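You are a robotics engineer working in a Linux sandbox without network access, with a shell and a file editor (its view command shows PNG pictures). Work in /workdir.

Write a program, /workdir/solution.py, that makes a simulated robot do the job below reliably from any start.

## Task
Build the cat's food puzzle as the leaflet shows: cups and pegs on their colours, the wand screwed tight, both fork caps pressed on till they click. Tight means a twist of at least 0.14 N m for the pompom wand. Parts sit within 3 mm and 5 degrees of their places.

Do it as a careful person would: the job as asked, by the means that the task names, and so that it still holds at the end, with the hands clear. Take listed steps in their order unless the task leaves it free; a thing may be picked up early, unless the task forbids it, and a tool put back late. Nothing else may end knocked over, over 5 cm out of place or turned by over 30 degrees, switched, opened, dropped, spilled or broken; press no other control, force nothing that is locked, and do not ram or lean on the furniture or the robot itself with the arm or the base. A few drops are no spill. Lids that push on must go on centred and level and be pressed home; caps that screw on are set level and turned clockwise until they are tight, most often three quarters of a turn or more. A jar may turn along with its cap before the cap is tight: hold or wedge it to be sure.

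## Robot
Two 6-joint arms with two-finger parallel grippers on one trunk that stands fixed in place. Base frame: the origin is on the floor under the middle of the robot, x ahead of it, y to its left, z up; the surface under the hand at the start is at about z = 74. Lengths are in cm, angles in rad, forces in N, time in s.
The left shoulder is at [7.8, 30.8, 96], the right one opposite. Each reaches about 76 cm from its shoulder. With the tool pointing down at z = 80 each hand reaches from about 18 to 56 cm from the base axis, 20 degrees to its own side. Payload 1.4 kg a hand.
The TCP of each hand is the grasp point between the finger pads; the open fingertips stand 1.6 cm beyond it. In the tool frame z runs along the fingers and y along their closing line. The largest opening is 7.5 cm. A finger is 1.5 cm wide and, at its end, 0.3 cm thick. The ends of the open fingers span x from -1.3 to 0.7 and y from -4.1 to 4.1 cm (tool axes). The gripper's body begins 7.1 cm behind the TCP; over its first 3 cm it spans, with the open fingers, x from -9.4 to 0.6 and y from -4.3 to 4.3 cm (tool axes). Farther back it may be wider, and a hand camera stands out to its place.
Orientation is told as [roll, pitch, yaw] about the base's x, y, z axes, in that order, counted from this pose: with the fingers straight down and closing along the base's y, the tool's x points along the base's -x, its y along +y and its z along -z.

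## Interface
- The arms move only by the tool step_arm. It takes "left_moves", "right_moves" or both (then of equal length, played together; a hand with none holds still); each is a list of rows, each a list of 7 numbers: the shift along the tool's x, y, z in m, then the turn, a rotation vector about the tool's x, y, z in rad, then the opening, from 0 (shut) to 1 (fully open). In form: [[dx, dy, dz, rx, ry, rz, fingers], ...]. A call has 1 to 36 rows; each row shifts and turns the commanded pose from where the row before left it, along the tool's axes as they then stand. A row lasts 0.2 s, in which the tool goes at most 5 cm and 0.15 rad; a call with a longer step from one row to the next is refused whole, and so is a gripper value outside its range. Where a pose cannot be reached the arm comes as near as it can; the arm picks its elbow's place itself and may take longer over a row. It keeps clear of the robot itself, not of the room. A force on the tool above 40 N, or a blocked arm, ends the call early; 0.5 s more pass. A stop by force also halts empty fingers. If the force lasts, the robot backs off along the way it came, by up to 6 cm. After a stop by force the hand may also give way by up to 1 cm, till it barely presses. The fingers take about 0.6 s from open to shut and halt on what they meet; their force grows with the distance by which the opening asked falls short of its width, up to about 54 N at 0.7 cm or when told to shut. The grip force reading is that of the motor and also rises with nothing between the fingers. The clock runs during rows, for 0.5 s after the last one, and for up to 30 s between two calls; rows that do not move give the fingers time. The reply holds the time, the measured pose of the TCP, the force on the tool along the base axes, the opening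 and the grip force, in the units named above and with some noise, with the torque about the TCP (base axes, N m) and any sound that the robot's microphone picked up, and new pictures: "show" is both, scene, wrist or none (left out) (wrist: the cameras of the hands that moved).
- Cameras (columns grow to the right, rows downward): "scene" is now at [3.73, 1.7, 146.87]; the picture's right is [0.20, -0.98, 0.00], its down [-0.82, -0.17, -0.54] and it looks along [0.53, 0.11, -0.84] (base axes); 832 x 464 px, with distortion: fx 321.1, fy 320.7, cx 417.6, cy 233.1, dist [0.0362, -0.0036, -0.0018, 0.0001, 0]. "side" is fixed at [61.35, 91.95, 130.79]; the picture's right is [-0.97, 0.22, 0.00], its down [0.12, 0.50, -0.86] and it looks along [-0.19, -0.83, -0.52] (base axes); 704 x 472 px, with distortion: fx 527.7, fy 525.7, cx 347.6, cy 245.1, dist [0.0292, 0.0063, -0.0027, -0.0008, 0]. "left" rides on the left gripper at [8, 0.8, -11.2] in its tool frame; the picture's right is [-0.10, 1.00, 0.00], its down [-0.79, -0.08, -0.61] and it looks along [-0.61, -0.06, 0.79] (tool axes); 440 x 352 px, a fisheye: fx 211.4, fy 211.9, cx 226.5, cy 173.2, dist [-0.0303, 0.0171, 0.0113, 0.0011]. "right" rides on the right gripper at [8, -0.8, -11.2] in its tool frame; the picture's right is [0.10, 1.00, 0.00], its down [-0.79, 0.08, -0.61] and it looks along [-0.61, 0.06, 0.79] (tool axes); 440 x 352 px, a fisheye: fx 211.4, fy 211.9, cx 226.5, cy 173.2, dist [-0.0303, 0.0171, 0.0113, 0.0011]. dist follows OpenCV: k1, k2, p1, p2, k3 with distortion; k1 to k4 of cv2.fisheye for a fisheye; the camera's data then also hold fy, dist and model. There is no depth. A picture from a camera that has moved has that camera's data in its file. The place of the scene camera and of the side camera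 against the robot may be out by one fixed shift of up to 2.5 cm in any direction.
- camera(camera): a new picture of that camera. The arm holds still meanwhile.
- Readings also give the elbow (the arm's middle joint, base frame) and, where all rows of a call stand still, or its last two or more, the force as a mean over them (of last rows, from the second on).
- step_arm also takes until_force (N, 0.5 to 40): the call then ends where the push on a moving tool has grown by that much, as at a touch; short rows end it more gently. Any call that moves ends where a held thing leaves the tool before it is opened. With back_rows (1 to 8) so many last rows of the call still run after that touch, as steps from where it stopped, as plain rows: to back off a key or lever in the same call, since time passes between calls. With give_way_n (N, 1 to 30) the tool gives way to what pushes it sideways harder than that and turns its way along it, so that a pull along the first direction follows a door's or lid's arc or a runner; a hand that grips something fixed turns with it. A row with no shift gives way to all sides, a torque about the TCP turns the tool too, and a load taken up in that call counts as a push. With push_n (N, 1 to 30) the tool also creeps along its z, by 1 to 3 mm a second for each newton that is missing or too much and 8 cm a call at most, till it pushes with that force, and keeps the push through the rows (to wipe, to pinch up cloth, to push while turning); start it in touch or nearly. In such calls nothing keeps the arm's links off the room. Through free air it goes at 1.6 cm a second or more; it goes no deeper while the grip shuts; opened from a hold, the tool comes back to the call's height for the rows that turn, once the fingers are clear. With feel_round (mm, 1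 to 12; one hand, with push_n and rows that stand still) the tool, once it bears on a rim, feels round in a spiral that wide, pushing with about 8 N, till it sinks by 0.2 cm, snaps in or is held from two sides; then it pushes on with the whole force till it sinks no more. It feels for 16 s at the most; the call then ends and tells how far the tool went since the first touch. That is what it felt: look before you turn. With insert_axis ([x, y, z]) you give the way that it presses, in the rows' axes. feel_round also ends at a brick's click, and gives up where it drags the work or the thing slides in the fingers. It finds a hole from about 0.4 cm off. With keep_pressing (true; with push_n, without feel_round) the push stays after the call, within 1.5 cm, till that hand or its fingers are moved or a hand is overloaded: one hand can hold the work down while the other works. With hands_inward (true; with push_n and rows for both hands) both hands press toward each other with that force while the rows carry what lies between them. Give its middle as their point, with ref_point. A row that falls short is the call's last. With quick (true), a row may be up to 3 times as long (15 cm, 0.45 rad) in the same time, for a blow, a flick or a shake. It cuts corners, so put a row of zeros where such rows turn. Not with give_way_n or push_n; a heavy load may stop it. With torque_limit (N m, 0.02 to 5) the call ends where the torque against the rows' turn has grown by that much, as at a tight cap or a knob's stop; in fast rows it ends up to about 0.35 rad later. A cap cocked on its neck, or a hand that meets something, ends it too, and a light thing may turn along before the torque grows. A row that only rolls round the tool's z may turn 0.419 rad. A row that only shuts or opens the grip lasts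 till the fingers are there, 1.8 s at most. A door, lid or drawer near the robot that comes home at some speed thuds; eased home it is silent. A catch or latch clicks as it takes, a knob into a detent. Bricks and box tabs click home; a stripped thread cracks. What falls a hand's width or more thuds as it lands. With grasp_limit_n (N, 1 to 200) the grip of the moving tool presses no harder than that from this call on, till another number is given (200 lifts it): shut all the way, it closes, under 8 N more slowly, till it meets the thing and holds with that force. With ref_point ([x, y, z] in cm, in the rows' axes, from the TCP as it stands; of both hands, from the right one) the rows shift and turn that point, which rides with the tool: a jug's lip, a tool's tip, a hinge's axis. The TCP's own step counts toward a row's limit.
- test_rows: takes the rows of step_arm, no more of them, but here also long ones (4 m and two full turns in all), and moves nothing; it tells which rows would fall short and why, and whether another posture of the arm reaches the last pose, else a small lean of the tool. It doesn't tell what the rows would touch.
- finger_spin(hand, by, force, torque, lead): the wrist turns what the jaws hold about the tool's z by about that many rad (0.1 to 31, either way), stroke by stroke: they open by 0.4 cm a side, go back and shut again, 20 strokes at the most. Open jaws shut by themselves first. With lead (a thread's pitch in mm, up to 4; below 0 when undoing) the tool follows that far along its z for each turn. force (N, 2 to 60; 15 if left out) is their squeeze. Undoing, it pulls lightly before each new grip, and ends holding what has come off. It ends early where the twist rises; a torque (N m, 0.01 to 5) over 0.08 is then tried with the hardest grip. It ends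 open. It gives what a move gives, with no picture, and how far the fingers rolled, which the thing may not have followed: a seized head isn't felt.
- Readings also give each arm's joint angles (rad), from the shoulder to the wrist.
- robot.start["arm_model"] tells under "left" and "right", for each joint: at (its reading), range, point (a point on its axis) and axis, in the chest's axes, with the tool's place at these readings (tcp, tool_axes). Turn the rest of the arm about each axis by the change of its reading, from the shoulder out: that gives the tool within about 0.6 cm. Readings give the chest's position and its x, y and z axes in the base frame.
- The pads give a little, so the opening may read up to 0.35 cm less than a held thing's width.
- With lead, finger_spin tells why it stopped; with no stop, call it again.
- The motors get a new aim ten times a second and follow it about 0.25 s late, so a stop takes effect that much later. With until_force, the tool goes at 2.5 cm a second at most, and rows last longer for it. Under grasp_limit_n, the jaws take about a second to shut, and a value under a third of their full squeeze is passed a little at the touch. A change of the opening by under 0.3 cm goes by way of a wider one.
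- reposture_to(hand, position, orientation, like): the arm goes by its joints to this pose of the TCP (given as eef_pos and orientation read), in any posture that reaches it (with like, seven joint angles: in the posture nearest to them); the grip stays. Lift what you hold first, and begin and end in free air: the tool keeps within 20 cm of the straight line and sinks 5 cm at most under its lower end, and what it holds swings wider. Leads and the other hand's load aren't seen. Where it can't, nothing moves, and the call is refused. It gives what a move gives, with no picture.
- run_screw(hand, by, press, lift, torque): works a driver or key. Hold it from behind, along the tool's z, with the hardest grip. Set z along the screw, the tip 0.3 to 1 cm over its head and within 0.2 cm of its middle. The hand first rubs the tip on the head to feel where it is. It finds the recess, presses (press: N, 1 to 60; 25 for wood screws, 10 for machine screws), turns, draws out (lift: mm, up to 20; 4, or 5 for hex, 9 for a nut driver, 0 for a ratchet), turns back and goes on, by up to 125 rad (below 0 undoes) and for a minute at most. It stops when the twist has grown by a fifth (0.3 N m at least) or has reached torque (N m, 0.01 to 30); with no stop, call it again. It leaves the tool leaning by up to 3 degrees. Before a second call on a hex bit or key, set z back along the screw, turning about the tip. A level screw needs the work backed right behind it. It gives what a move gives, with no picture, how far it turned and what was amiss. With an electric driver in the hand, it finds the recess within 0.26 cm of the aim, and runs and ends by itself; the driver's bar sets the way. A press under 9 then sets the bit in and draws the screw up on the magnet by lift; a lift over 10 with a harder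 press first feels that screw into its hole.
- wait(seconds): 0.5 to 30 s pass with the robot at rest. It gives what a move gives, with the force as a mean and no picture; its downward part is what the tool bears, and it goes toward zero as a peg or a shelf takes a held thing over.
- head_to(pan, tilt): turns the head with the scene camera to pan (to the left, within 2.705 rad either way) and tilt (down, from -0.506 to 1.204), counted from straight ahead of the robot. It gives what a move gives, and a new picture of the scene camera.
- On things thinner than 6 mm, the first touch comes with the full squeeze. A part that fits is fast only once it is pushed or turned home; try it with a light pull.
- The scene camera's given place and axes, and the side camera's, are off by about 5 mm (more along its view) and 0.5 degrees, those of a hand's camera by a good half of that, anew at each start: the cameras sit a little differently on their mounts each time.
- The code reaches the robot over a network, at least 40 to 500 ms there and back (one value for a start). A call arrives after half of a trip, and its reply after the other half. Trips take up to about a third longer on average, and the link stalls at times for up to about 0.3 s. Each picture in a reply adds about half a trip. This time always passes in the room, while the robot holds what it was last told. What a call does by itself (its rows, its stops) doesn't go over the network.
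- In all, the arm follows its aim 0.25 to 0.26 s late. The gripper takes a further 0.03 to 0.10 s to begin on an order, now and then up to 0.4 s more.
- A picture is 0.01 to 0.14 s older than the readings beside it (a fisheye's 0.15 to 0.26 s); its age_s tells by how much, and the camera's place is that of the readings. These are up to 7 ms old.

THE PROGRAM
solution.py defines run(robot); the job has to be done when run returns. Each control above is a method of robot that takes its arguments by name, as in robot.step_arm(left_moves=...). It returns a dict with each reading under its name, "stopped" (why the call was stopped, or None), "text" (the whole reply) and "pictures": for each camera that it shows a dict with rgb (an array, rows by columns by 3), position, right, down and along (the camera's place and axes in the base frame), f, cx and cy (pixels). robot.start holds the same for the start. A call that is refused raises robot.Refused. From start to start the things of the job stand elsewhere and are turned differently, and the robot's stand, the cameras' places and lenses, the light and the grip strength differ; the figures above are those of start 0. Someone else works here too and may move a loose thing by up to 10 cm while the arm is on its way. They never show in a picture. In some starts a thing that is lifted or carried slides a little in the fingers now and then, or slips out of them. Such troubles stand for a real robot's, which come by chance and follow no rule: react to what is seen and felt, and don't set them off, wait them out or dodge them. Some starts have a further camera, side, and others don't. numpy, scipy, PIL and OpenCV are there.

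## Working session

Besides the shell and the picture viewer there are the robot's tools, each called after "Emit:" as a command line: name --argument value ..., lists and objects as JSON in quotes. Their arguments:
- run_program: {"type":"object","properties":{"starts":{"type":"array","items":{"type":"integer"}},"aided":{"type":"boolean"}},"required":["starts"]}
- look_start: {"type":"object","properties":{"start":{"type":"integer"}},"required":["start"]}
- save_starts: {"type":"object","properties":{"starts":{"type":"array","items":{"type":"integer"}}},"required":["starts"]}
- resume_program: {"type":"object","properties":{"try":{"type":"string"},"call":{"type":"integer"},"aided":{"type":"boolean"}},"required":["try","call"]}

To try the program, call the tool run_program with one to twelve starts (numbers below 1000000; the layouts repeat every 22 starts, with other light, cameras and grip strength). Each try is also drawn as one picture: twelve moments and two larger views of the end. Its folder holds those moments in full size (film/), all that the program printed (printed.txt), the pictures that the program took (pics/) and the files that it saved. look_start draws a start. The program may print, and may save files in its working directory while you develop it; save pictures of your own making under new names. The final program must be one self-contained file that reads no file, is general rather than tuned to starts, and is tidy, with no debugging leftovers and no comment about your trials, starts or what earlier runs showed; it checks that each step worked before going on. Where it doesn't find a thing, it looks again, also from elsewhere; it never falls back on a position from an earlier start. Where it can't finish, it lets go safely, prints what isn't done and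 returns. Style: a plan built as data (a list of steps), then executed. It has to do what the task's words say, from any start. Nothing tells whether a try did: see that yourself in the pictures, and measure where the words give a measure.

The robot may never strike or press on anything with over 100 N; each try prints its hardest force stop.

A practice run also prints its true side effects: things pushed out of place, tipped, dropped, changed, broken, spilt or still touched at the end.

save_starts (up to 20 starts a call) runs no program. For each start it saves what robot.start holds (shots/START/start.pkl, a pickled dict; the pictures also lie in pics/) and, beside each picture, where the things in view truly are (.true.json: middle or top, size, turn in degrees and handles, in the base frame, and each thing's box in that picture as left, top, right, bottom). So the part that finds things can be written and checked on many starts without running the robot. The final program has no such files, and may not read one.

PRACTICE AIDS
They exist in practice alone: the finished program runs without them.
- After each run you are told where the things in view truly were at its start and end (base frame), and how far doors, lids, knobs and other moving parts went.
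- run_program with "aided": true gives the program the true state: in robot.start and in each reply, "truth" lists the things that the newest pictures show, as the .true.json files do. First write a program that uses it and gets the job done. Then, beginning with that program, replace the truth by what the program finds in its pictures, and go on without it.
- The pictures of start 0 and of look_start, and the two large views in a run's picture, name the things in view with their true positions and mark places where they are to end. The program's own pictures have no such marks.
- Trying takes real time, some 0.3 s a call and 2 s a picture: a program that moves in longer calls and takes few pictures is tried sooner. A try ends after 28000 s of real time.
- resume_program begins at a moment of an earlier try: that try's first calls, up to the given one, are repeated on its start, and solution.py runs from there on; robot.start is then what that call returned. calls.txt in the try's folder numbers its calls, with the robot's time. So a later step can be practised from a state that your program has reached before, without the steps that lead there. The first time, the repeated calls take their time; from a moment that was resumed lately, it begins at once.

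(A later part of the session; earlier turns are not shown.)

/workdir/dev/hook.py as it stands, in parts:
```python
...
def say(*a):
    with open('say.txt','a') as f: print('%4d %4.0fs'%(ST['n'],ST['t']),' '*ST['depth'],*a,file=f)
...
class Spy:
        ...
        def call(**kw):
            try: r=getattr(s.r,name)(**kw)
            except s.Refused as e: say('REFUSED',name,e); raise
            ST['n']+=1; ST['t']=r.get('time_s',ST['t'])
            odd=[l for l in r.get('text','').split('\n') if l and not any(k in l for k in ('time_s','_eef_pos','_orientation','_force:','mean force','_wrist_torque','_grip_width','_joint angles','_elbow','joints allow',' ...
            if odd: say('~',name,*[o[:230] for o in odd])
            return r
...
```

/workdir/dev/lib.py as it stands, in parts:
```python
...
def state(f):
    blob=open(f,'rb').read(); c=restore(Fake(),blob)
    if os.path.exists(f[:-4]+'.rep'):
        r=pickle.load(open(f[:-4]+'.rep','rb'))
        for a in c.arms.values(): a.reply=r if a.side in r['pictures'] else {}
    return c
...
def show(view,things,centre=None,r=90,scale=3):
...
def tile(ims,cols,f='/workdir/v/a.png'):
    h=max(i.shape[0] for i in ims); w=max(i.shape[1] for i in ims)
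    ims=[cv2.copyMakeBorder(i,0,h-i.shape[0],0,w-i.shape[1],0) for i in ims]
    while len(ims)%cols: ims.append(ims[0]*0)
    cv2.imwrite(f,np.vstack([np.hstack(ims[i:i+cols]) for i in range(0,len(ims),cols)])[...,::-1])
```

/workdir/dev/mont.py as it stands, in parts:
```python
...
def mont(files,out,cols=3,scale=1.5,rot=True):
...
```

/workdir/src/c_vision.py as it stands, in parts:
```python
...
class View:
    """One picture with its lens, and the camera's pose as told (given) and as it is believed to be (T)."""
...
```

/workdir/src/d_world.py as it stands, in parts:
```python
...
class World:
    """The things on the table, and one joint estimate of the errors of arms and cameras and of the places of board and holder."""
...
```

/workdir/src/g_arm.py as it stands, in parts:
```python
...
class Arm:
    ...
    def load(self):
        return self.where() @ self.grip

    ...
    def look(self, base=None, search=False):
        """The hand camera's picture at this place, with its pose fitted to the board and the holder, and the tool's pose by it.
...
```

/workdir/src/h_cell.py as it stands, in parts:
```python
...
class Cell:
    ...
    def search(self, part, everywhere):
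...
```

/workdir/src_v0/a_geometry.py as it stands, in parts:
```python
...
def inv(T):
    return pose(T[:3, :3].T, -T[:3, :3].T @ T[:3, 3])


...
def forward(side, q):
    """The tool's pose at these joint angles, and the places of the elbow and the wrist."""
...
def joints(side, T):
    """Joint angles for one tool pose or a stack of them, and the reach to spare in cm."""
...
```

```bash
cd /workdir && for s in 9 0 3 5 8 12; do echo "--- $s"; grep -E '!!!!.*board is not' runs/025_start$s/say.txt | awk '{printf "%s ",$1}'; echo; n=$(grep -m1 '!!!!.*board is not' runs/025_start$s/say.txt | awk '{print $1}'); ./lg 25 $s $((n-7)) $n; done
```

```text
--- 9
304 362 382 405 427 449 469 488 507 
 297 = reach_down miss [0.2 0.4 -0.1]d [-0.3 0.1 -1.0]mm
 298 = look good 32 bias [0.0 -0.1 -0.1]d [0.1 -0.4 0.3]mm
 300 mv lag [0.5 0.02 0.51] F [0.3 0.5 -0.3] Tq [0.0 -0.02 0.0] w 1.42 53.3 
 301 picked lag [1.29 -0.27 1.26] F [0.6 0.5 -0.4] Tq [-0.02 -0.03 0.01] w 1.42 53.1 
 301 press_in 
 302 = look good 355 bias [-0.2 0.1 0.1]d [-0.1 -0.4 -1.7]mm
 302 = look_at_load 24/38 moved [0.2 -0.2 0.0]d [0.3 0.2 0.1]mm
 304 recover !!!! Trouble: the board is not where it was
--- 0
246 270 295 321 
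 239 REFUSED reposture_to it found no way there; nothing moved
 240 = look good 236 bias [-0.1 0.0 -0.2]d [0.8 -2.1 0.2]mm
 240 = look_at_load 15/49 moved [-0.5 -1.7 -0.2]d [2.0 -0.5 0.8]mm
 240 = look good 236 bias [-0.1 0.0 -0.2]d [0.8 -2.0 0.3]mm
 240 = hover miss [-1.4 -0.4 -2.2]d [20.9 -48.5 83.9]mm
 241 mv lag [-0.16 -0.1 -5.96] F [-0.7 -1.1 0.8] Tq [0.06 0.11 0.21] w 0.95 54.3 
 242 = look good 264 bias [-0.1 0.0 -0.2]d [0.9 -1.9 -0.0]mm
 242 = look_at_load 35/46 moved [0.4 0.3 -0.0]d [-0.2 0.5 0.2]mm
 242 = off_seat high 92.5 aside 52.2 lean 1.3
 246 recover !!!! Trouble: the board is not where it was
--- 3
189 525 659 669 
 183 = look good 71 bias [0.1 0.0 0.1]d [0.3 0.8 -0.6]mm
 183 = spot 0.81 moved [0.0 0.0 0.3]d [0.3 1.0 0.0]mm
 185 = reach_down miss [0.1 -0.1 -0.0]d [0.3 -0.5 -0.4]mm
 186 = look good 19 bias [0.1 0.1 0.2]d [0.4 1.0 -0.6]mm
 187 mv lag [-1. 1.3 0.52] F [0.6 -0.8 -0.1] Tq [0.01 0.03 -0.01] w 0.93 54.6 
 188 picked lag [-0.61 0.79 1.08] F [1.4 -1.0 -1.9] Tq [-0.02 -0.01 0.03] w 0.93 54.6 
 188 press_in 
 189 recover !!!! Trouble: the board is not where it was
--- 5
39 
 34 ~ step_arm stopped in row 1 (left hand): the held thing left the tool; the commanded pose is now the measured one
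 39 recover !!!! Trouble: the board is not where it was
--- 8
930 997 1238 
 923 ~ step_arm left hand out of reach approached as far as the arm can: row 1 (row 1: the arm would meet the other arm; short by 0.3 cm and 0.0 rad)
 923 mv d [45.1 -30.8 178.2]mm lag [-67.77 -56.08 -66.8 ] F [0.0 2.2 2.2] Tq [-0.04 0.43 -0.23] w 4.08 51.5 
 924 mv d [45.2 -30.7 178.3]mm lag [-70.87 -59.09 -69.9 ] F [-0.5 2.1 2.4] Tq [-0.02 0.38 -0.25] w 4.08 51.6 
 925 mv d [45.2 -30.7 178.4]mm lag [-73.86 -62.1 -73. ] F [0.3 2.7 2.7] Tq [0.0 0.4 -0.27] w 4.08 51.3 
 926 mv d [45.2 -30.7 178.4]mm lag [-76.86 -65.1 -76. ] F [0.6 1.7 2.7] Tq [0.01 0.41 -0.2] w 4.08 51.5 
 927 mv d [45.2 -30.8 178.4]mm lag [-79.86 -68.08 -79.09] F [0.1 1.8 2.7] Tq [0.02 0.39 -0.24] w 4.08 51.0 
 928 mv d [45.2 -30.8 178.5]mm lag [-82.86 -71.08 -82.19] F [-0.5 2.4 2.7] Tq [0.04 0.37 -0.21] w 4.08 51.4 
 929 mv d [45.2 -30.8 178.5]mm lag [-85.86 -74.08 -85.19] F [1.2 1.2 4.0] Tq [0.04 0.44 -0.24] w 4.08 51.6 
 930 recover !!!! Trouble: the board is not where it was
--- 12
199 236 263 282 302 327 346 
 194 = look good 358 bias [0.0 -0.0 -0.0]d [-0.1 -0.2 0.2]mm
 194 = look_at_load SLID 63/89 moved [3.4 0.8 -0.1]d [-0.3 -0.7 0.2]mm
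 196 = look good 238 bias [0.1 -0.0 -0.1]d [-0.1 -1.1 -0.1]mm
 197 = hover miss [-0.1 0.1 0.1]d [-0.2 -0.1 -0.5]mm
 198 ~ step_arm the left tool went since the first touch: [0.16 0.28 -0.06]
 198 mv lag [-0.04 0. -5.95] F [-4.6 0.2 9.3] Tq [-0.09 0.1 -0.01] w 3.54 57.9 
 199 recover !!!! Trouble: the board is not where it was
```

```bash
cd /workdir && for s in 9 0 1 3 5 6 8 12; do grep -E '~|REFUSED' runs/025_start$s/say.txt | grep -v 'first touch' | sed -E 's/stops so far.*//' | grep -Ev '~ (step_arm|head_to|reposture_to) *$' | awk -v s=$s '{n=$1; $1="";$2=""; k=$0; gsub(/[0-9.]+/,"#",k); k=substr(k,1,150); if(!(k in c)) o[++m]=k; c[k]++; if(c[k]<=4) f[k]=f[k]" "n} END{for(i=1;i<=m;i++) print s, c[o[i]]"x", o[i], "@"f[o[i]]}'; done | cut -c1-200
```

```text
9 2x   ~ step_arm stopped in row # (right hand): the torque grew by the amount asked; the commanded pose is now the measured one @ 95 106
9 2x   ~ step_arm heard: snap @ 204 288
0 3x   ~ step_arm right hand out of reach, approached as far as the arm can: row # (row #: the arm would meet the robot's body; short by # cm and # rad) @ 115 140 165
0 17x   ~ step_arm right hand out of reach, approached as far as the arm can: row # (row #: the arm would meet the other arm; short by # cm and # rad) @ 227 235 240 246
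0 8x   ~ step_arm right hand out of reach, approached as far as the arm can: row #, #, # (row #: the arm would meet the robot's body; short by # cm and # r @ 236 241 260 265
0 2x   REFUSED reposture_to it found no way there; nothing moved @ 239 263
3 1x   ~ step_arm right hand out of reach, approached as far as the arm can: row # (row #: the arm would meet the robot's body; short by # cm and # rad) @ 142
5 1x   ~ step_arm stopped in row # (left hand): the held thing left the tool; the commanded pose is now the measured one @ 34
5 5x   ~ step_arm stopped in row # (left hand): the torque grew by the amount asked; the commanded pose is now the measured one @ 68 108 126 150
5 2x   ~ step_arm heard: snap @ 301 331
6 1x   ~ step_arm right hand out of reach, approached as far as the arm can: row # (row #: the arm would meet the robot's body; short by # cm and # rad) @ 92
6 2x   ~ step_arm heard: snap @ 304 334
6 16x   ~ step_arm right hand out of reach, approached as far as the arm can: row # (row #: the arm would meet the other arm; short by # cm and # rad) @ 537 538 552 557
6 4x   REFUSED reposture_to it found no way there; nothing moved @ 600 605 610 615
6 1x   ~ step_arm right hand out of reach, approached as far as the arm can: row # (row #: the arm can't take that pose from this posture; short by # cm an @ 605
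6 1x   ~ step_arm right hand out of reach, approached as far as the arm can: row # (row #: the arm would meet the other arm; short by # cm and # rad) heard @ 637
8 4x   ~ step_arm right hand out of reach, approached as far as the arm can: row # (row #: the arm would meet the other arm; short by # cm and # rad) @ 419 425 432 439
8 1x   ~ step_arm right hand out of reach, approached as far as the arm can: row # (row #: joint # at its end (# is at the shoulder); short by # cm and # r @ 444
8 4x   ~ step_arm right hand out of reach, approached as far as the arm can: row # (row #: the arm would meet the robot's body; short by # cm and # rad) @ 474 485 500 511
8 1x   ~ step_arm heard: snap @ 616
8 82x   ~ step_arm left hand out of reach, approached as far as the arm can: row # (row #: the arm would meet the other arm; short by # cm and # rad) @ 758 759 778 779
8 24x   ~ step_arm left hand out of reach, approached as far as the arm can: row # (row #: the arm can't take that pose from this posture; short by # cm and @ 788 789 813 814
8 7x   REFUSED reposture_to it found no way there; nothing moved @ 814 832 850 976
8 1x   ~ step_arm left hand out of reach, approached as far as the arm can: row # (row #: the arm is stretched; short by # cm and # rad) @ 981
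12 7x   ~ step_arm right hand out of reach, approached as far as the arm can: row # (row #: the arm would meet the robot's body; short by # cm and # rad) @ 99 108 125 134
12 4x   REFUSED reposture_to it found no way there; nothing moved @ 134 819 889 924
12 2x   ~ step_arm heard: thud stopped in row # (right hand): the held thing left the tool; the commanded pose is now the measured one @ 575 665
12 3x   ~ step_arm right hand out of reach, approached as far as the arm can: row # (row #: the arm would meet the other arm; short by # cm and # rad) @ 640 646 652
12 1x   ~ step_arm right hand out of reach, approached as far as the arm can: row #, # (row #: the arm would meet the robot's body; short by # cm and # rad) @ 647
12 2x   ~ step_arm right hand out of reach, approached as far as the arm can: row # (row #: the arm would meet the robot's body; short by # cm and # rad) th @ 653 659
12 3x   ~ step_arm the right forearm leant on something, up to # N @ 655 661 662
12 1x   ~ step_arm right hand out of reach, approached as far as the arm can: row # (row #: the arm would meet the other arm; short by # cm and # rad) the r @ 658
12 24x   ~ step_arm left hand out of reach, approached as far as the arm can: row # (row #: the arm would meet the other arm; short by # cm and # rad) @ 784 795 796 813
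12 9x   ~ step_arm left hand out of reach, approached as far as the arm can: row #, #, # (row #: the arm would meet the robot's body; short by # cm and # ra @ 821 827 833 849
12 1x   ~ step_arm heard: thud @ 939
```

```bash
cd /workdir && W=260 ./lg 25 0 112 116; W=260 ./lg 25 3 140 143;  W=260 ./lg 25 6 90 93; W=260 ./lg 25 12 97 100; W=260 ./lg 25 8 416 420; cat > /tmp/t.py <<'E'
exec(open('/workdir/dev/lib.py').read())
for s,n in ((0,115),(3,142),(6,92),(12,99),(12,108),(8,474)):
    f=min(glob.glob(f'runs/025_start{s}/lk/*.pkl'),key=lambda f:abs(int(f[-8:-4])-n-.2)); c=state(f); a=c.arms['right']
    print(s,n,f[-8:],'aim',a.aim[:3,3],'told',a.told[:3,3],'q',a.q,'aimq',joints('right',a.aim)[0],'elbow,wrist',*forward('right',a.q)[1:],'cam',(a.told@a.camera)[:3,3], 'left',c.arms['left'].told[:3,3])
E
python3 /tmp/t.py
```

```text
 113 = look good 125 bias [0.3 -0.1 0.0]d [0.4 1.3 0.7]mm
 113 = find_on_table fork wand 0.06 (47.1 -61.5 74.0 y5 l0)
 114 = look good 80 bias [0.2 -0.2 0.1]d [1.1 1.9 1.4]mm
 114 = find_on_table fork wand 0.00 None
 115 = look good 90 bias [0.4 -0.1 0.4]d [0.6 2.3 0.4]mm
 115 = find_on_table fork wand 0.00 None
 141 = look good 131 bias [0.3 -0.1 0.2]d [0.5 1.7 0.2]mm
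 141 = find_on_table fork wand 0.06 (21.3 -60.1 74.0 y-12 l0)
 141 = search None
 141 = find_missing 
 141 carry_out ======== forks
 141 = next_carry fork fork at (39.7 -37.5 74.4 y-83 l0) right g13 t0 w3.6 -> table(30.0 0.0 74.0 y30 l0) (1s cpu; total cpu 94 wall 674)
 141 pick fork
 142 ~ step_arm right hand out of reach approached as far as the arm can: row 1 (row 1: the arm would meet the robot's body; short by 1.7 cm and 0.0 rad)
 142 = look good 124 bias [0.2 -0.0 0.1]d [0.2 1.3 0.1]mm
 142 = find_on_table fork fork 0.00 None
 142 recover !!!! Trouble: the fork is not where it was
 91 = look good 158 bias [0.3 -0.1 0.0]d [0.3 1.5 1.1]mm
 91 = find_on_table fork wand 0.00 None
 92 ~ step_arm right hand out of reach approached as far as the arm can: row 11 (row 11: the arm would meet the robot's body; short by 0.6 cm and 0.0 rad)
 92 = look good 103 bias [0.1 -0.2 -0.0]d [1.1 0.6 1.1]mm
 92 = find_on_table fork wand 0.00 None
 93 = look good 114 bias [0.3 -0.3 0.1]d [0.8 2.4 2.5]mm
 93 = find_on_table fork wand 0.00 None
 97 = look good 19 bias [0.0 0.0 -0.0]d [-0.0 0.0 0.0]mm
 97 = find_on_table fork wand 0.06 (46.0 25.5 74.0 y2 l0)
 98 = look good 102 bias [0.0 -0.1 -0.1]d [0.3 -0.3 0.8]mm
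 98 = find_on_table fork wand 0.00 None
 99 ~ step_arm right hand out of reach approached as far as the arm can: row 21 (row 21: the arm would meet the robot's body; short by 1.5 cm and 0.017 rad)
 99 = look good 107 bias [0.0 -0.0 -0.0]d [0.1 -0.0 0.2]mm
 99 = find_on_table fork wand 0.00 None
 416 = find_on_table green short peg 0.73 (37.2 -20.7 74.0 y-10 l0)
 416 search short peg
 417 = look good 475 bias [0.1 -0.0 -0.1]d [-0.5 -0.1 -0.7]mm
 417 = find_on_table green short peg 0.61 (37.6 -21.4 74.0 y10 l0)
 418 = look good 494 bias [0.0 -0.0 -0.0]d [-0.3 -0.5 0.2]mm
 418 = find_on_table green short peg 0.68 (35.3 -25.4 74.8 y69 l90)
 418 = search (37.6 -21.4 74.0 y10 l0)
 418 = find_missing 
 418 screw_on 
 418 press_in 
 419 ~ step_arm right hand out of reach approached as far as the arm can: row 18 (row 18: the arm would meet the other arm; short by 1.7 cm and 0.035 rad)
 419 = look good 374 bias [0.0 -0.1 -0.0]d [0.2 -0.4 0.4]mm
 419 = look_at_load 77/110 moved [0.8 -2.0 0.1]d [4.7 1.3 0.1]mm
 419 = look good 373 bias [0.0 -0.0 -0.0]d [0.1 -0.3 0.5]mm
 419 = hover miss [-0.6 1.1 -13.0]d [14.1 -115.6 45.2]mm
 420 mv lag [-17.3 115.14 -19.23] F [-0.2 -0.3 0.4] Tq [-0.02 -0.03 0.03] w 2.57 40.9 
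 420 bore lag [-17.3 115.14 -19.23] F [-0.2 -0.3 0.4] Tq [-0.02 -0.03 0.03] w 2.57 40.9 
0 115 0115.pkl aim [ 23.4  -37.83  84.92] told [ 24.64 -38.28  85.39] q [-0.41 -0.45  2.71  0.4   1.6   0.08] aimq [-0.42 -0.5   2.76  0.42  1.59  0.08] elbow,wrist [ -2.62 -26.23 119.81] [ 18.17 -35.32 108.79] cam [ 13.5  -33.21  91.57] left [21.41 49.27 99.21]
3 142 0142.pkl aim [ 40.94 -38.14  84.69] told [ 24.93 -38.33  85.86] q [-0.44 -0.52  2.75  0.37  1.57  0.09] aimq [-0.35  0.47  1.79  0.86  1.56  1.2 ] elbow,wrist [ -3.96 -25.33 118.98] [ 16.9  -35.11 108.71] cam [ 13.47 -33.06  91.22] left [22.72 50.58 99.17]
6 92 0092.pkl aim [ 24.27 -21.7   85.4 ] told [ 24.85 -21.49  85.84] q [ 0.43 -0.51  2.74  0.37  1.57 -0.04] aimq [ 0.43 -0.53  2.77  0.37  1.57 -0.05] elbow,wrist [ -3.84 -34.55 119.07] [ 17.06 -24.89 108.76] cam [ 13.97 -27.77  91.31] left [22.42 50.1  99.11]
12 99 0099.pkl aim [ 23.66 -22.19  84.93] told [ 24.8  -21.77  85.63] q [ 0.39 -0.47  2.72  0.39  1.54 -0.02] aimq [ 0.4  -0.52  2.78  0.39  1.55 -0.03] elbow,wrist [ -3.17 -33.81 119.55] [ 17.91 -25.05 108.83] cam [ 13.95 -27.7   91.54] left [23.56 50.56 99.1 ]
12 108 0108.pkl aim [ 23.41 -38.38  84.91] told [ 24.55 -38.81  85.69] q [-0.46 -0.47  2.72  0.39  1.54 -0.03] aimq [-0.46 -0.52  2.77  0.39  1.55 -0.03] elbow,wrist [ -2.96 -25.6  119.53] [ 17.57 -35.69 108.9 ] cam [ 12.92 -34.56  91.58] left [23.31 50.48 99.17]
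8 474 0474.pkl aim [ 23.61 -21.41  85.12] told [ 24.21 -20.67  85.59] q [ 0.46 -0.48  2.73  0.39  1.56  0.04] aimq [ 0.43 -0.52  2.77  0.39  1.55  0.03] elbow,wrist [ -3.15 -34.49 119.42] [ 17.35 -24.43 108.69] cam [ 13.35 -26.69  91.39] left [21.53 49.58 99.08]
```

```bash
cd /workdir && cat > dev/pic.py <<'E'
# pic.py out cols scale run:start:call[:cam] ...   picture taken at or before that call
import sys,glob,json,os,pickle,numpy as np
sys.path.insert(0,'/workdir/dev'); from mont import mont
def find(run,s,n,k=0):
    d=f'/workdir/runs/0{run}_start{s}'; L=[f for f in sorted(glob.glob(d+'/lk/*.rep')) if int(f[-8:-4])<=n]
    r=pickle.load(open(L[-1],'rb')); side,p=next(iter(r['pictures'].items()))
    P=sorted(glob.glob(d+'/pics/*.png'),key=lambda f:int(os.path.basename(f).split('_')[0]))
    i=[j for j,f in enumerate(P) if side in f[-10:] and np.allclose(json.load(open(f[:-4]+'.json'))['position'],p['position'],atol=1e-3)][0]
    return P[i+(int(L[-1][-8:-4])<n)+k]
if __name__=='__main__':
    fs=[find(*[a if i<2 else int(a) for i,a in enumerate(x.split(':'))]) for x in sys.argv[4:]]; print([os.path.basename(f) for f in fs]); mont(fs,'/workdir/v/'+sys.argv[1]+'.png',int(sys.argv[2]),float(sys.argv[3]))
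E
python3 dev/pic.py a 3 1.1 25:9:302 25:9:304 25:3:189 25:12:196 25:12:199 25:5:39; ./lg 25 5 24 46; ./lg 25 8 1228 1238
```

```text
['342_right.png', '344_right.png', '231_left.png', '237_left.png', '241_left.png', '055_left.png']
 24 = look good 298 bias [-0.0 0.0 -0.1]d [0.1 -0.6 -0.4]mm
 25 = reach_down miss [-0.1 0.0 -0.1]d [-0.7 0.2 1.3]mm
 26 mv lag [0.65 -0.11 -2.38] F [-0.3 -0.4 3.1] Tq [-0.05 -0.16 -0.01] w 1.75 55.1 
 34 ~ step_arm stopped in row 1 (left hand): the held thing left the tool; the commanded pose is now the measured one
 39 recover !!!! Trouble: the board is not where it was
 41 = find_missing 
 41 = best_drag stay
 41 carry_out ======== wand
 41 = next_carry fork wand at (47.2 -21.1 74.4 y-91 l0) left g7 t55 w2.7 -> board(1.6 0.2 2.4 y0 l0) (0s cpu; total cpu 47 wall 252)
 41 pick wand
 43 = look good 50 bias [0.1 0.0 -0.0]d [-0.3 0.3 -1.2]mm
 43 = spot 0.63 moved [0.0 0.0 -0.0]d [1.3 1.7 0.0]mm
1228 bore lag [-3.57 -3.26 -7.45] F [-11.8 -6.8 18.8] Tq [-0.12 0.21 0.0] w 1.44 51.9 
1229 = look good 176 bias [-0.2 -0.5 0.1]d [0.9 0.7 0.3]mm
1229 = look_at_load 13/15 moved [0.4 -0.5 0.0]d [0.2 0.4 -0.8]mm
1229 = off_seat high -1.3 aside 7.7 lean 2.8
1232 = look good 348 bias [-0.1 -0.0 -0.1]d [0.3 -0.5 -0.2]mm
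1232 = look_at_load 28/41 moved [-0.6 0.8 0.0]d [-0.8 -0.6 -0.3]mm
1234 = look good 241 bias [-0.2 -0.1 -0.1]d [0.4 -0.8 -0.4]mm
1236 = hover miss [-0.0 -0.1 -0.2]d [-0.1 -0.5 -0.5]mm
1237 ~ step_arm the right tool went since the first touch: [-0.23 -0.17 -0.14]
1237 mv lag [0.06 0.04 -5.93] F [-2.9 -2.1 12.4] Tq [0.04 0.09 0.03] w 1.44 52.4 
1238 recover !!!! Trouble: the board is not where it was
```

View /workdir/v/a.png

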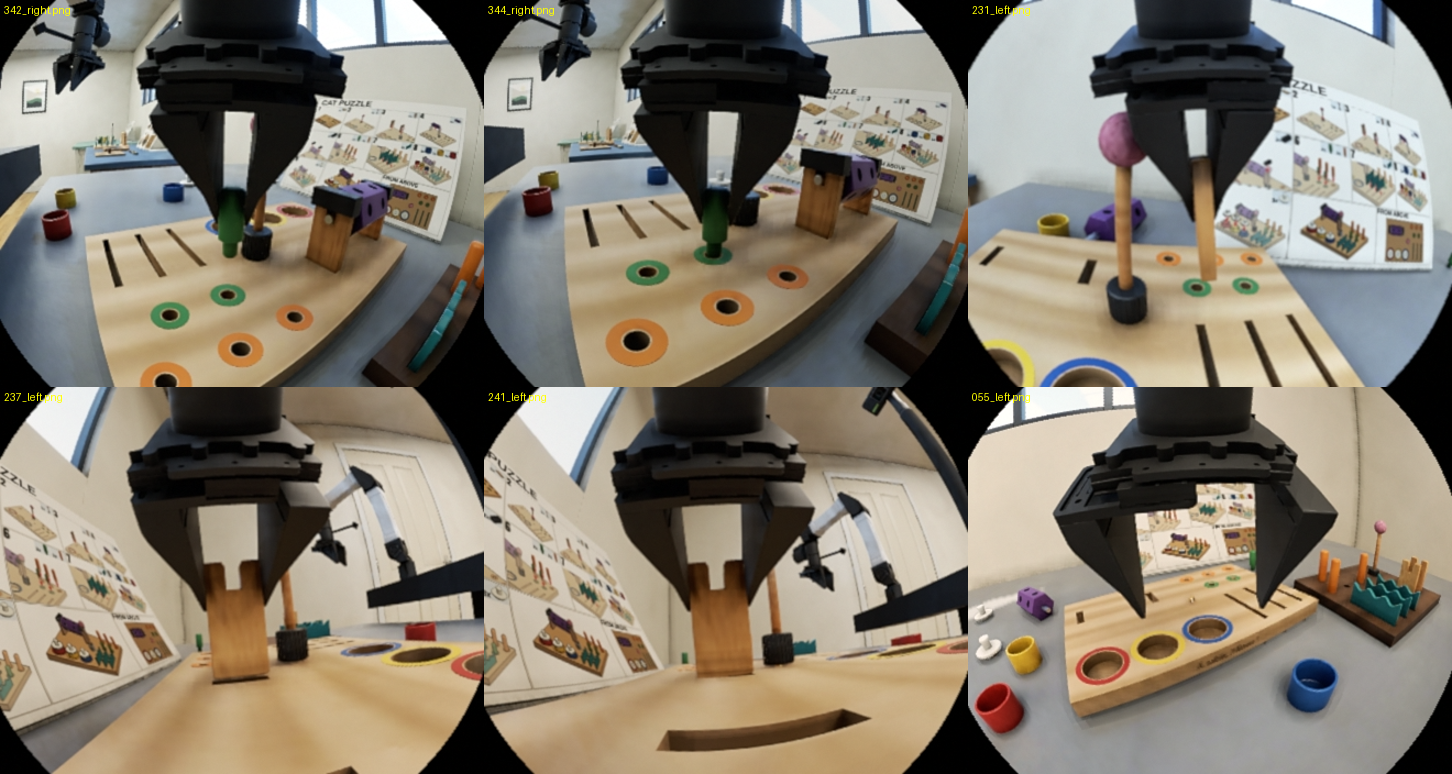

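```bash
cd /workdir && cat >> dev/lib.py <<'E'
def fake_reply(a,f,width=None):
    j=json.load(open(f[:-4]+'.json')); j['rgb']=cv2.imread(f)[...,::-1].copy(); a.reply={'pictures':{a.side:j}}
    a.told=View(j).given@inv(a.camera); a.q=joints(a.side,a.told)[0]
    if width: a.width=width
E
cat > /tmp/t.py <<'E'
exec(open('/workdir/dev/lib.py').read())
ims=[]
ab=World.absorb
def absorb(s,view,camera,wobble,anchors,things,search=False):
    r=ab(s,view,camera,wobble,anchors,things,search); print('   absorb',r,search,anchors[0].kind); view.things=things; ims.append(show(view,anchors,None,0,1)); return r
World.absorb=absorb
for s,n,p in ((9,302,'344_right'),(3,186,'231_left'),(12,196,'241_left'),(5,24,'055_left')):
    c=state(f'runs/025_start{s}/lk/{n:04d}.pkl'); a=c.arms[p[4:]]; fake_reply(a,f'runs/025_start{s}/pics/{p}.png'); print(s, np.sqrt(np.diag(c.world.cov))[38:])
    try: a.look(c.world.board)
    except Trouble as e: print(e)
tile(ims,3)
E
python3 /tmp/t.py
```

```text
9 [0.   0.04 0.05 0.   0.04 0.05]
   absorb (45, 479) False board
   absorb (155, 475) True board
the board is not where it was
3 [0.   0.03 0.04 0.   0.04 0.04]
   absorb (15, 452) False board
   absorb (100, 500) True board
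the board is not where it was
12 [0.   0.05 0.08 0.   0.03 0.05]
   absorb (36, 315) False board
   absorb (67, 319) True board
the board is not where it was
5 [0.   0.09 0.15 0.   0.11 0.12]
   absorb (34, 464) False board
   absorb (375, 501) True board
```

View /workdir/v/a.png

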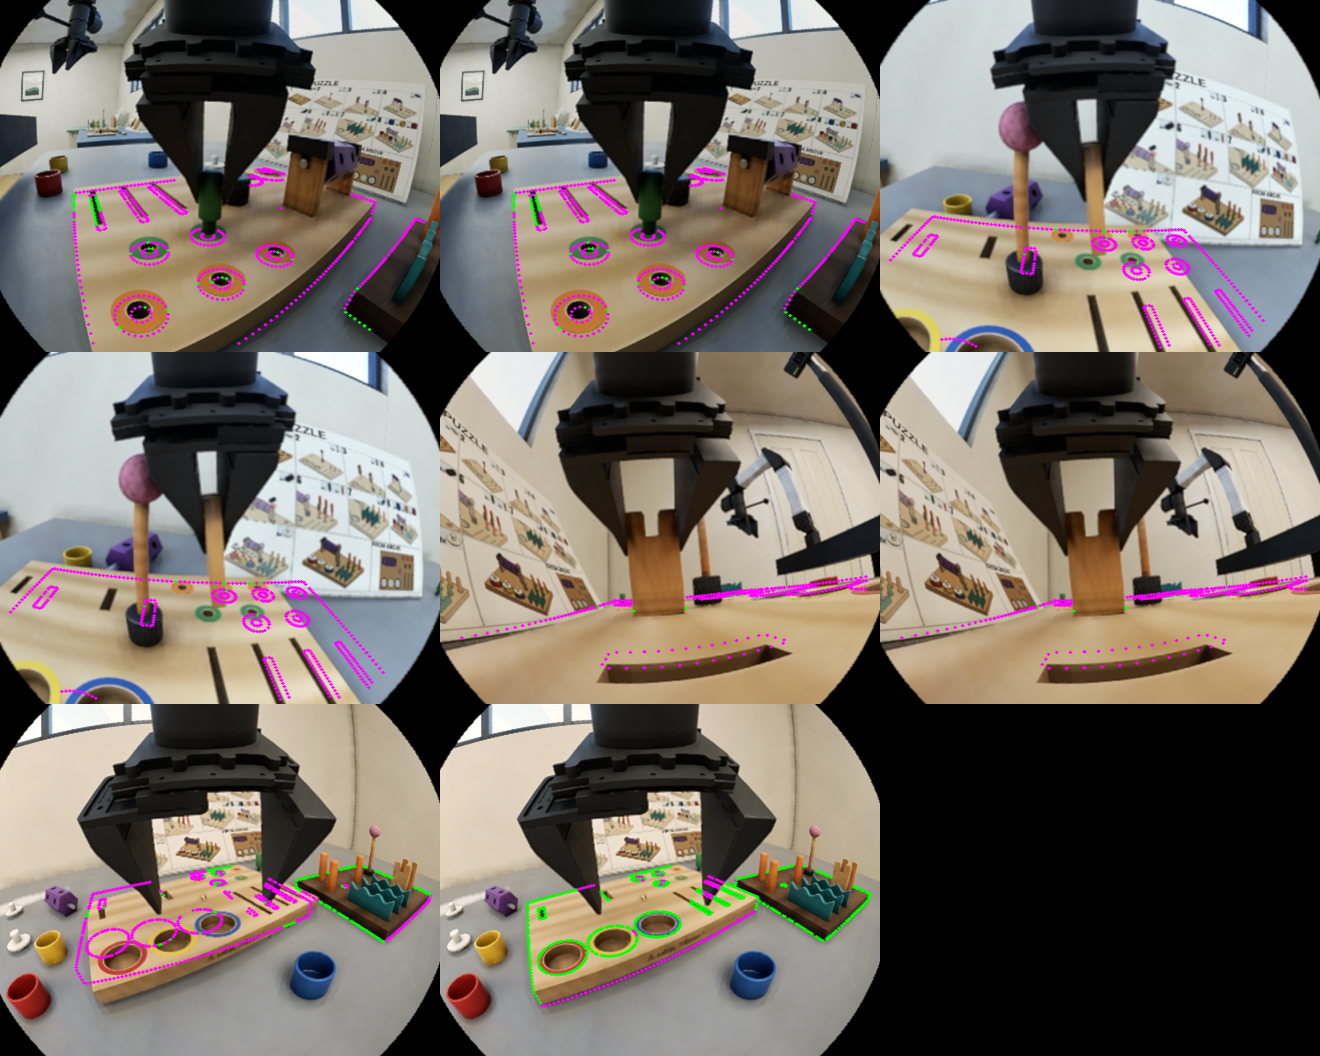

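```bash
cd /workdir && ./lg 25 9 289 365 | grep -v find_on; sed -n 300,306p runs/025_start9/calls.txt; ./lg 25 3 143 189 | grep -E 'next_c|!!!|pick|let_go'
```

```text
 289 = look good 223 bias [-0.0 -0.3 0.2]d [1.5 0.9 1.8]mm
 289 = look_at_load 13/30 moved [0.0 -0.2 -0.1]d [0.4 -0.0 0.8]mm
 289 = off_seat high -3.4 aside 3.7 lean 1.8
 289 let_go 
 291 mv ]d [27.9 -51.2 79.4]mm lag [-0.92 0.27 -3.24] F [-0.4 0.1 -0.8] Tq [-0.02 -0.03 -0.01] w 5.1 0.1 
 292 = look good 194 bias [0.1 0.1 0.1]d [-0.1 0.6 -0.6]mm
 292 = still_there True 0.42 n66
 292 carry_out ======== pegs
 292 = next_carry green short peg at (57.3 -44.9 74.0 y11 l0) right g6 t37 w1.6 -> board(7.0 3.6 1.3 y0 l0) (5s cpu; total cpu 96 wall 973)
 292 pick short peg
 294 = look good 28 bias [0.0 -0.2 -0.0]d [1.0 0.3 1.3]mm
 294 = spot 0.69 moved [0.0 0.0 0.0]d [-0.4 1.6 0.0]mm
 297 = reach_down miss [0.2 0.4 -0.1]d [-0.3 0.1 -1.0]mm
 298 = look good 32 bias [0.0 -0.1 -0.1]d [0.1 -0.4 0.3]mm
 300 mv lag [0.5 0.02 0.51] F [0.3 0.5 -0.3] Tq [0.0 -0.02 0.0] w 1.42 53.3 
 301 picked lag [1.29 -0.27 1.26] F [0.6 0.5 -0.4] Tq [-0.02 -0.03 0.01] w 1.42 53.1 
 301 press_in 
 302 = look good 355 bias [-0.2 0.1 0.1]d [-0.1 -0.4 -1.7]mm
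 302 = look_at_load 24/38 moved [0.2 -0.2 0.0]d [0.3 0.2 0.1]mm
 304 recover !!!! Trouble: the board is not where it was
 307 = find_missing 
 307 press_in 
 308 = look good 385 bias [-0.3 0.0 -0.1]d [1.1 -1.5 -1.9]mm
 308 = look_at_load 24/39 moved [-0.3 0.3 0.0]d [-0.2 -0.1 0.2]mm
 310 = look good 172 bias [-0.1 0.1 0.3]d [-1.4 0.7 -1.3]mm
 311 = hover miss [-0.0 -0.1 0.5]d [0.1 0.3 0.7]mm
 313 bore lag [-6.99 -7.28 -10.54] F [-2.0 -2.5 11.9] Tq [-0.19 0.11 -0.02] w 1.42 53.4 
 314 = look good 323 bias [-0.5 -0.1 0.0]d [0.9 1.0 -1.8]mm
 314 = look_at_load 25/35 moved [-0.3 0.2 -0.0]d [-0.0 -0.2 0.5]mm
 314 = off_seat high 13.2 aside 12.4 lean 2.1
 317 = look good 369 bias [-0.2 0.1 0.1]d [-0.4 -0.1 -1.6]mm
 317 = look_at_load 25/38 moved [0.6 -0.5 0.0]d [0.2 0.2 -0.7]mm
 320 = look good 259 bias [-0.2 0.1 0.2]d [-1.0 0.4 -1.5]mm
 321 = hover miss [-0.1 -0.0 -0.1]d [-0.1 -0.4 -0.7]mm
 322 ~ step_arm the right tool went since the first touch: [0.02 0.0 0.0]
 322 mv lag [0.02 0.06 -5.79] F [0.3 -0.6 4.9] Tq [0.01 -0.03 0.05] w 1.42 52.7 
 323 = look good 339 bias [-0.2 -0.1 0.1]d [1.2 0.7 -1.9]mm
 323 = look_at_load 22/35 moved [-0.5 0.4 -0.0]d [-0.2 -0.1 0.5]mm
 323 = off_seat high 12.9 aside 8.5 lean 3.4
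 327 = look good 405 bias [-0.2 0.0 0.3]d [-1.3 1.0 -1.3]mm
 327 = look_at_load 24/38 moved [0.3 -0.3 0.0]d [0.1 0.0 -0.4]mm
 329 = look good 290 bias [-0.2 0.0 0.3]d [-1.0 0.7 -1.5]mm
 330 = hover miss [-0.2 0.1 -0.0]d [-0.0 -0.5 -1.2]mm
 331 ~ step_arm the right tool went since the first touch: [-0.03 -0.06 -1.12] stopped in row 3 (right hand): it sank and bears again or is held from two sides; the comma
 331 mv lag [0.06 0.02 -5.79] F [0.0 -0.4 0.8] Tq [-0.04 0.03 0.03] w 1.42 53.3 STOP
 332 = look good 201 bias [-0.2 0.0 0.2]d [-0.8 0.2 -1.6]mm
 332 = look_at_load 15/23 moved [0.4 -0.4 -0.0]d [0.3 0.7 0.8]mm
 332 = off_seat high 1.2 aside 0.8 lean 1.0
 332 let_go 
 335 = look good 387 bias [-0.2 0.0 0.2]d [-0.8 0.4 -1.3]mm
 335 = still_there True 0.54 n54
 335 = next_carry green short peg at (33.0 -29.5 74.8 y164 l90) right g27 t90 w1.6 -> table(27.0 -24.8 74.8 y-90 l90) (18s cpu; total cpu 126 wall 1142)
 335 pick short peg
 337 = look good 52 bias [0.1 -0.1 -0.1]d [0.9 0.1 0.5]mm
 337 = spot 0.50 moved [0.0 0.0 -1.9]d [-1.5 -2.6 0.0]mm
 339 = reach_down miss [-0.0 -0.1 -0.1]d [-0.6 -0.4 0.2]mm
 340 = look good 38 bias [-0.0 -0.0 -0.3]d [0.2 -0.9 -0.1]mm
 342 mv lag [-0.01 -0.09 0.02] F [-0.3 -0.2 0.0] Tq [0.04 -0.02 0.0] w 1.44 53.0 
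 343 picked lag [0.11 -0.26 1.36] F [0.1 0.5 0.0] Tq [0.03 0.02 -0.01] w 1.44 52.6 
 343 set_down 
 344 = look good 80 bias [-0.0 0.1 -0.0]d [-0.3 0.1 -0.5]mm
 344 = look_at_load 12/13 moved [-0.7 0.0 0.0]d [-0.1 0.2 -0.4]mm
 345 = hover miss [-0.5 0.0 -0.2]d [0.1 -0.3 -1.0]mm
 347 bore lag [0.65 0.65 -3.03] F [-2.2 3.3 22.0] Tq [0.2 0.06 0.01] w 1.43 52.7 
 347 let_go 
 350 = look good 51 bias [0.0 0.1 0.1]d [-0.5 0.4 -0.4]mm
 350 = still_there True 0.38 n50
 350 = next_carry green short peg at (27.0 -24.8 74.8 y-90 l90) right g22 t60 w1.6 -> board(11.4 3.6 1.3 y0 l0) (5s cpu; total cpu 134 wall 1198)
 350 pick short peg
 352 = look good 110 bias [0.1 0.0 -0.3]d [0.5 -0.1 0.3]mm
 352 = spot 0.58 moved [-0.0 -0.0 -0.1]d [-1.8 -0.4 0.0]mm
 354 = reach_down miss [0.0 -0.3 -0.2]d [0.7 0.0 1.0]mm
 355 = look good 73 bias [0.2 0.1 -0.2]d [-0.1 0.6 -0.1]mm
 357 mv lag [-0.72 0.36 0.33] F [-1.0 0.7 0.2] Tq [0.01 -0.01 0.0] w 1.41 53.2 
 358 picked lag [-0.43 0.39 1.01] F [-0.1 -0.7 0.0] Tq [0.0 -0.02 0.0] w 1.41 52.8 
 358 press_in 
 360 = look good 248 bias [-0.3 0.2 -0.0]d [-0.8 -1.0 -2.4]mm
 360 = look_at_load 24/37 moved [0.0 0.1 0.0]d [-0.2 0.3 -0.3]mm
 362 recover !!!! Trouble: the board is not where it was
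 365 = find_missing 
 365 press_in 
300 711.5 s step_arm
301 713.1 s step_arm
302 721.0 s step_arm
303 723.4 s step_arm
304 724.4 s step_arm
305 726.8 s step_arm
306 732.4 s step_arm
 168 = next_carry fork fork at (39.1 -32.6 74.4 y-83 l0) right g13 t0 w3.6 -> table(30.0 0.0 74.0 y30 l0) (1s cpu; total cpu 116 wall 804)
 168 pick fork
 174 picked lag [-1.18 0.75 0.9 ] F [0.2 -0.1 -0.8] Tq [0.01 0.03 0.03] w 3.53 54.6 
 178 let_go 
 181 = next_carry fork fork at (30.2 -0.1 74.0 y30 l0) left g6 t37 w1.0 -> board(-2.6 5.0 1.2 y0 l0) (0s cpu; total cpu 119 wall 840)
 181 pick fork
 188 picked lag [-0.61 0.79 1.08] F [1.4 -1.0 -1.9] Tq [-0.02 -0.01 0.03] w 0.93 54.6 
 189 recover !!!! Trouble: the board is not where it was
```

```bash
cd /workdir && cat > dev/stats.py <<'E'
import sys,re,glob
for d in sorted(glob.glob('/workdir/runs/0%s_start*'%sys.argv[1]),key=lambda d:int(d.split('start')[1])):
    out=[]; 
    for l in open(d+'/say.txt'):
        m=re.search(r'^ *(\d+) +(\d+)s .*= next_carry (\w+) ([\w ]+) at .* (left|right) g\d+ (t\d+) w[\d.]+ -> (\w+)',l)
        if m: out.append('\n  %s %ss %s %s%s>%s'%(m[1],m[2],m[4],m[5][0],m[6][1:],m[7][0]) if len(sys.argv)>2 else ' | %s %s %s%s%s'%(m[1],m[4].replace('short ','s').replace('tall ','t'),m[5][0],m[6][1:],'' if m[7]=='board' else '>'+m[7][0].upper()))
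        m=re.search(r'off_seat high (\S+) aside (\S+)',l)
        if m: out.append(' %s%.0f/%.0f'%('f' if feel else '',float(m[1]),float(m[2])))
        if 'first touch' in l: feel=True
        if '= hover' in l: feel=False
        if 'heard: snap' in l: out.append(' SNAP')
        if 'thud' in l: out.append(' THUD')
        if 'out of reach' in l and out[-1:]!=[' R']: out.append(' R')
        m=re.search(r'!!!! (\w+): the (.*)',l)
        if m: out.append(' !'+''.join(w[0] for w in m[2].split()))
    print(d.split('_')[-1],''.join(out),'\n')
E
python3 dev/stats.py 25
```

```text
start0  | 36 wand r37 7/0 4/1 !wdnsois R | 170 fork r50 !fsitf 5/4 f6/8 f4/9 f4/9 !fdngiip R 54/65 R 66/67 R 92/52 R !binwiw R 58/69 R 65/70 R 94/55 R !binwiw R 57/65 R 69/70 R 86/57 R !binwiw R 57/67 R 68/70 R 91/58 R !binwiw !fsitf -3/4 | 342 tpeg r44 4/0 f-0/2 | 375 tpeg r44 -0/2 | 394 tpeg r37 -0/1 | 418 fence r20 -0/0 | 436 fence r10 0/0 | 454 fence r10 13/1 f12/2 f0/2 | 491 cup l30 10/2 f-0/1 | 522 cup l0 -1/1 | 547 cup l0 -1/1 | 566 lid l0 -2/0 | 584 lid l0 -2/1 | 601 lid l10 -0/0 

start1  | 39 wand r37 4/1 !wdnsois | 193 fork r44 -3/1 | 216 fork r60 12/4 f-3/4 | 246 drum l33 -1/2 | 278 cap l15 -3/5 -3/6 -3/5 -3/6 !cdnco -3/6 -3/5 -3/6 -3/6 !cdnco -3/5 -3/6 -3/6 -3/6 !cdnco -3/7 -3/6 -3/6 -3/6 !cdnco -3/6 -3/6 -3/5 -3/6 !cdnco -3/6 -3/6 -3/6 -3/5 !cdnco | 1021 speg r30 -3/1 | 1044 speg r30 -2/1 | 1066 tpeg r44 -0/2 | 1088 tpeg r37 -0/2 | 1109 tpeg r37 0/1 | 1132 fence r10 -0/0 | 1153 fence r10 14/2 f1/0 | 1181 fence r10 1/1 | 1203 cup l0 !cinwiw | 1209 cup l0 -2/0 | 1231 cup l10 15/5 f11/2 f12/2 f1/2 | 1281 cup l0 14/2 f31/16 !csitf 13/2 f1/3 | 1333 lid l0 -2/0 | 1355 lid l10 -1/1 | 1377 lid l20 6/4 f-1/0 

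start3  | 22 wand r44 4/1 !wdnsois | 141 fork r0>T R !finwiw | 168 fork r0>T | 181 fork l37 !binwiw 13/18 f14/19 f13/20 f14/14 !fdngiip 20/22 f12/19 f12/17 f12/17 !fdngiip 19/18 f12/17 f13/17 f12/18 !fdngiip 21/19 f12/17 f12/21 f12/17 !fdngiip 11/13 f12/10 !fsitf 21/22 f12/18 f12/16 f12/19 !fdngiip | 463 speg r105>T | 479 speg l52 8/4 f3/4 f3/5 !binwiw 11/4 f-2/1 f-4/3 | 558 tpeg l44 -3/2 | 584 speg r45>H !splalo | 586 tpeg l55 -2/2 | 609 tpeg l60 -1/2 | 637 fence l60 !binwiw !binwiw !fsitf 

start5  !binwiw | 41 wand l55 4/2 | 177 fork l44 -2/1 | 198 fork l44 7/0 f-2/1 | 228 drum l41 !dlalo | 230 drum l41 -2/2 | 252 cap l0 -4/4 SNAP -4/2 | 305 cap l30 SNAP -3/2 | 341 speg r55 0/3 | 369 speg l45>T !spinwiw | 378 speg l37 -2/1 | 400 tpeg l30 -2/2 | 418 tpeg l37 -0/2 | 436 tpeg l44 -1/2 | 459 fence l44 -1/2 | 477 fence l20 -0/0 | 498 fence r30 -0/0 | 517 cup l0 0/1 | 537 cup l0 -1/2 | 558 cup l0 2/3 | 579 lid l10 -3/1 | 598 lid l20 -0/2 | 618 lid l55 !linwiw | 622 lid l55 !linwiw | 626 lid l55 !linwiw | 630 lid l55 !linwiw | 634 lid l55 !linwiw | 638 lid l55 !linwiw 

start6  | 25 wand r60 7/3 4/2 !wdnsois R | 144 fork r50 14/5 f-0/3 | 168 fork r10>H -0/0 | 192 fork l55 11/4 f-2/10 f-2/15 !fsitf -1/1 | 251 drum l15 -1/1 | 277 cap l37 SNAP -2/3 | 311 cap l10 SNAP -5/1 | 339 speg l20 -0/1 | 355 tpeg r30 -1/2 | 377 tpeg r30 -0/1 | 398 tpeg r30 1/0 | 425 fence l30 1/0 | 443 fence r50 13/0 f4/0 f5/0 f0/1 | 488 fence r44 13/1 f10/18 f10/16 f9/16 !fdngiip R 60/185 R f80/196 R 38/197 R !fsitf R 74/170 R f81/206 R 55/212 R 54/201 !fdngiip R !fsitf R 107/154 R f114/87 f107/66 f100/46 !fdngiip R 132/187 THUD R !fsootf | 644 cup l37 11/7 f-0/0 | 671 cup l0 -1/1 | 698 cup l0 -1/0 | 723 lid l20 -3/1 | 740 lid l37 -2/1 | 758 lid l55 !linwiw | 763 lid l55 !linwiw | 768 lid l55 !linwiw | 773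 lid l55 !linwiw | 778 lid l55 !linwiw | 783 lid l55 !linwiw 

start8  | 23 wand r30 5/1 !wdngt R 56/117 R 67/117 R 81/117 R 95/116 R !wdngiip 2/1 !wdnsois R | 520 fork r20 -1/2 | 540 fork r37 -2/1 | 559 drum l33 -2/5 | 586 cap r44 SNAP -3/4 | 625 cap l50 -3/5 -3/5 -3/4 -3/4 !cdnco R 38/93 R 77/80 R 57/60 R 60/60 R !cdnco R -7/96 R 94/79 R !binwiw R 70/95 R 71/68 R 89/46 R !binwiw R 70/87 R 86/75 R 77/70 R 78/69 !cdnco R 61/104 R 71/83 R 68/76 R 63/65 R !cdnco | 1177 speg r0 !splalo | 1179 speg r0 8/1 f-0/0 | 1205 speg r50 -1/8 !binwiw -2/5 | 1259 tpeg r20 -1/1 | 1287 tpeg r20 -0/0 | 1309 tpeg r30 -0/2 | 1329 fence r0 -0/1 | 1349 fence r0 -0/1 | 1368 fence r0 -0/1 | 1385 cup l44 -2/3 | 1408 cup l30 14/3 f13/5 f14/3 f13/2 !cdngiip 13/2 f10/6 f15/5 f12/4 !cdngiip 13/1 f12/3 f12/2 f11/2 !cdngiip 13/2 f11/2 f12/1 f12/1 !cdngiip 12/3 f12/4 f12/1 f13/2 !cdngiip 12/2 f12/1 f12/3 f12/0 !cdngiip 

start9  | 41 wand r20 5/0 | 114 fork r10 -1/0 | 135 fork r37 -1/1 | 156 drum l30 -4/1 | 183 cap l50 SNAP -4/5 | 212 cap l15>T !cle | 214 cap l20 -3/7 -3/7 SNAP -3/4 | 292 speg r37 !binwiw 13/12 f13/8 f1/1 | 335 speg r90>T | 350 speg r60 !binwiw 13/7 !binwiw 13/7 !binwiw 12/9 !binwiw 13/7 !binwiw 13/6 !binwiw 13/6 !binwiw 12/5 !binwiw | 518 fence r10 -0/0 | 535 fence r10 0/0 | 552 fence r0 1/1 | 576 cup l15 -2/0 | 597 cup l0 -2/1 | 619 cup l0 12/1 f-1/2 | 648 lid l20 -1/1 | 671 lid l20 -2/2 | 689 lid l55 !linwiw | 693 lid l55 !linwiw | 697 lid l55 !linwiw | 701 lid l55 !linwiw | 705 lid l55 !linwiw | 709 lid l55 !linwiw 

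start12  | 54 wand r50 4/1 !wdnsois R | 159 fork l60 12/3 f12/5 !binwiw 12/2 f12/6 !binwiw 11/0 !binwiw !binwiw !binwiw 12/1 !binwiw !binwiw -2/3 | 365 speg r50 10/1 f-2/1 | 396 speg r60 !sple | 399 speg r44 -1/3 | 422 tpeg l44 10/1 f-1/3 | 456 tpeg r55 -1/2 | 479 tpeg r50 -2/2 | 501 fence r37 12/8 !fsitf 7/2 f11/2 f8/2 f5/5 !fdngiip THUD !fsootf R | 581 fence r37 4/1 f18/9 f6/2 f6/2 !fdngiip R 52/39 R 62/44 R 58/44 R 56/49 !fdngiip THUD | 665 fence r37 -0/0 | 699 cup l0 7/1 f8/2 !csitf -2/0 | 743 cup l0 53/8 f70/6 f78/8 f72/6 !cdngiip R 57/1 R f53/4 R f15/15 R f78/9 !cdngiip R 57/2 R 58/2 R 57/2 R 59/2 !cdngiip R 58/2 R 57/2 R f56/0 R 57/2 !cdngiip R 58/0 R 58/2 R f23/5 R 57/1 !cdngiip R 60/1 R 57/3 R 57/2 R f40/16 !cdngiip R THUD !cdnsiip 
```

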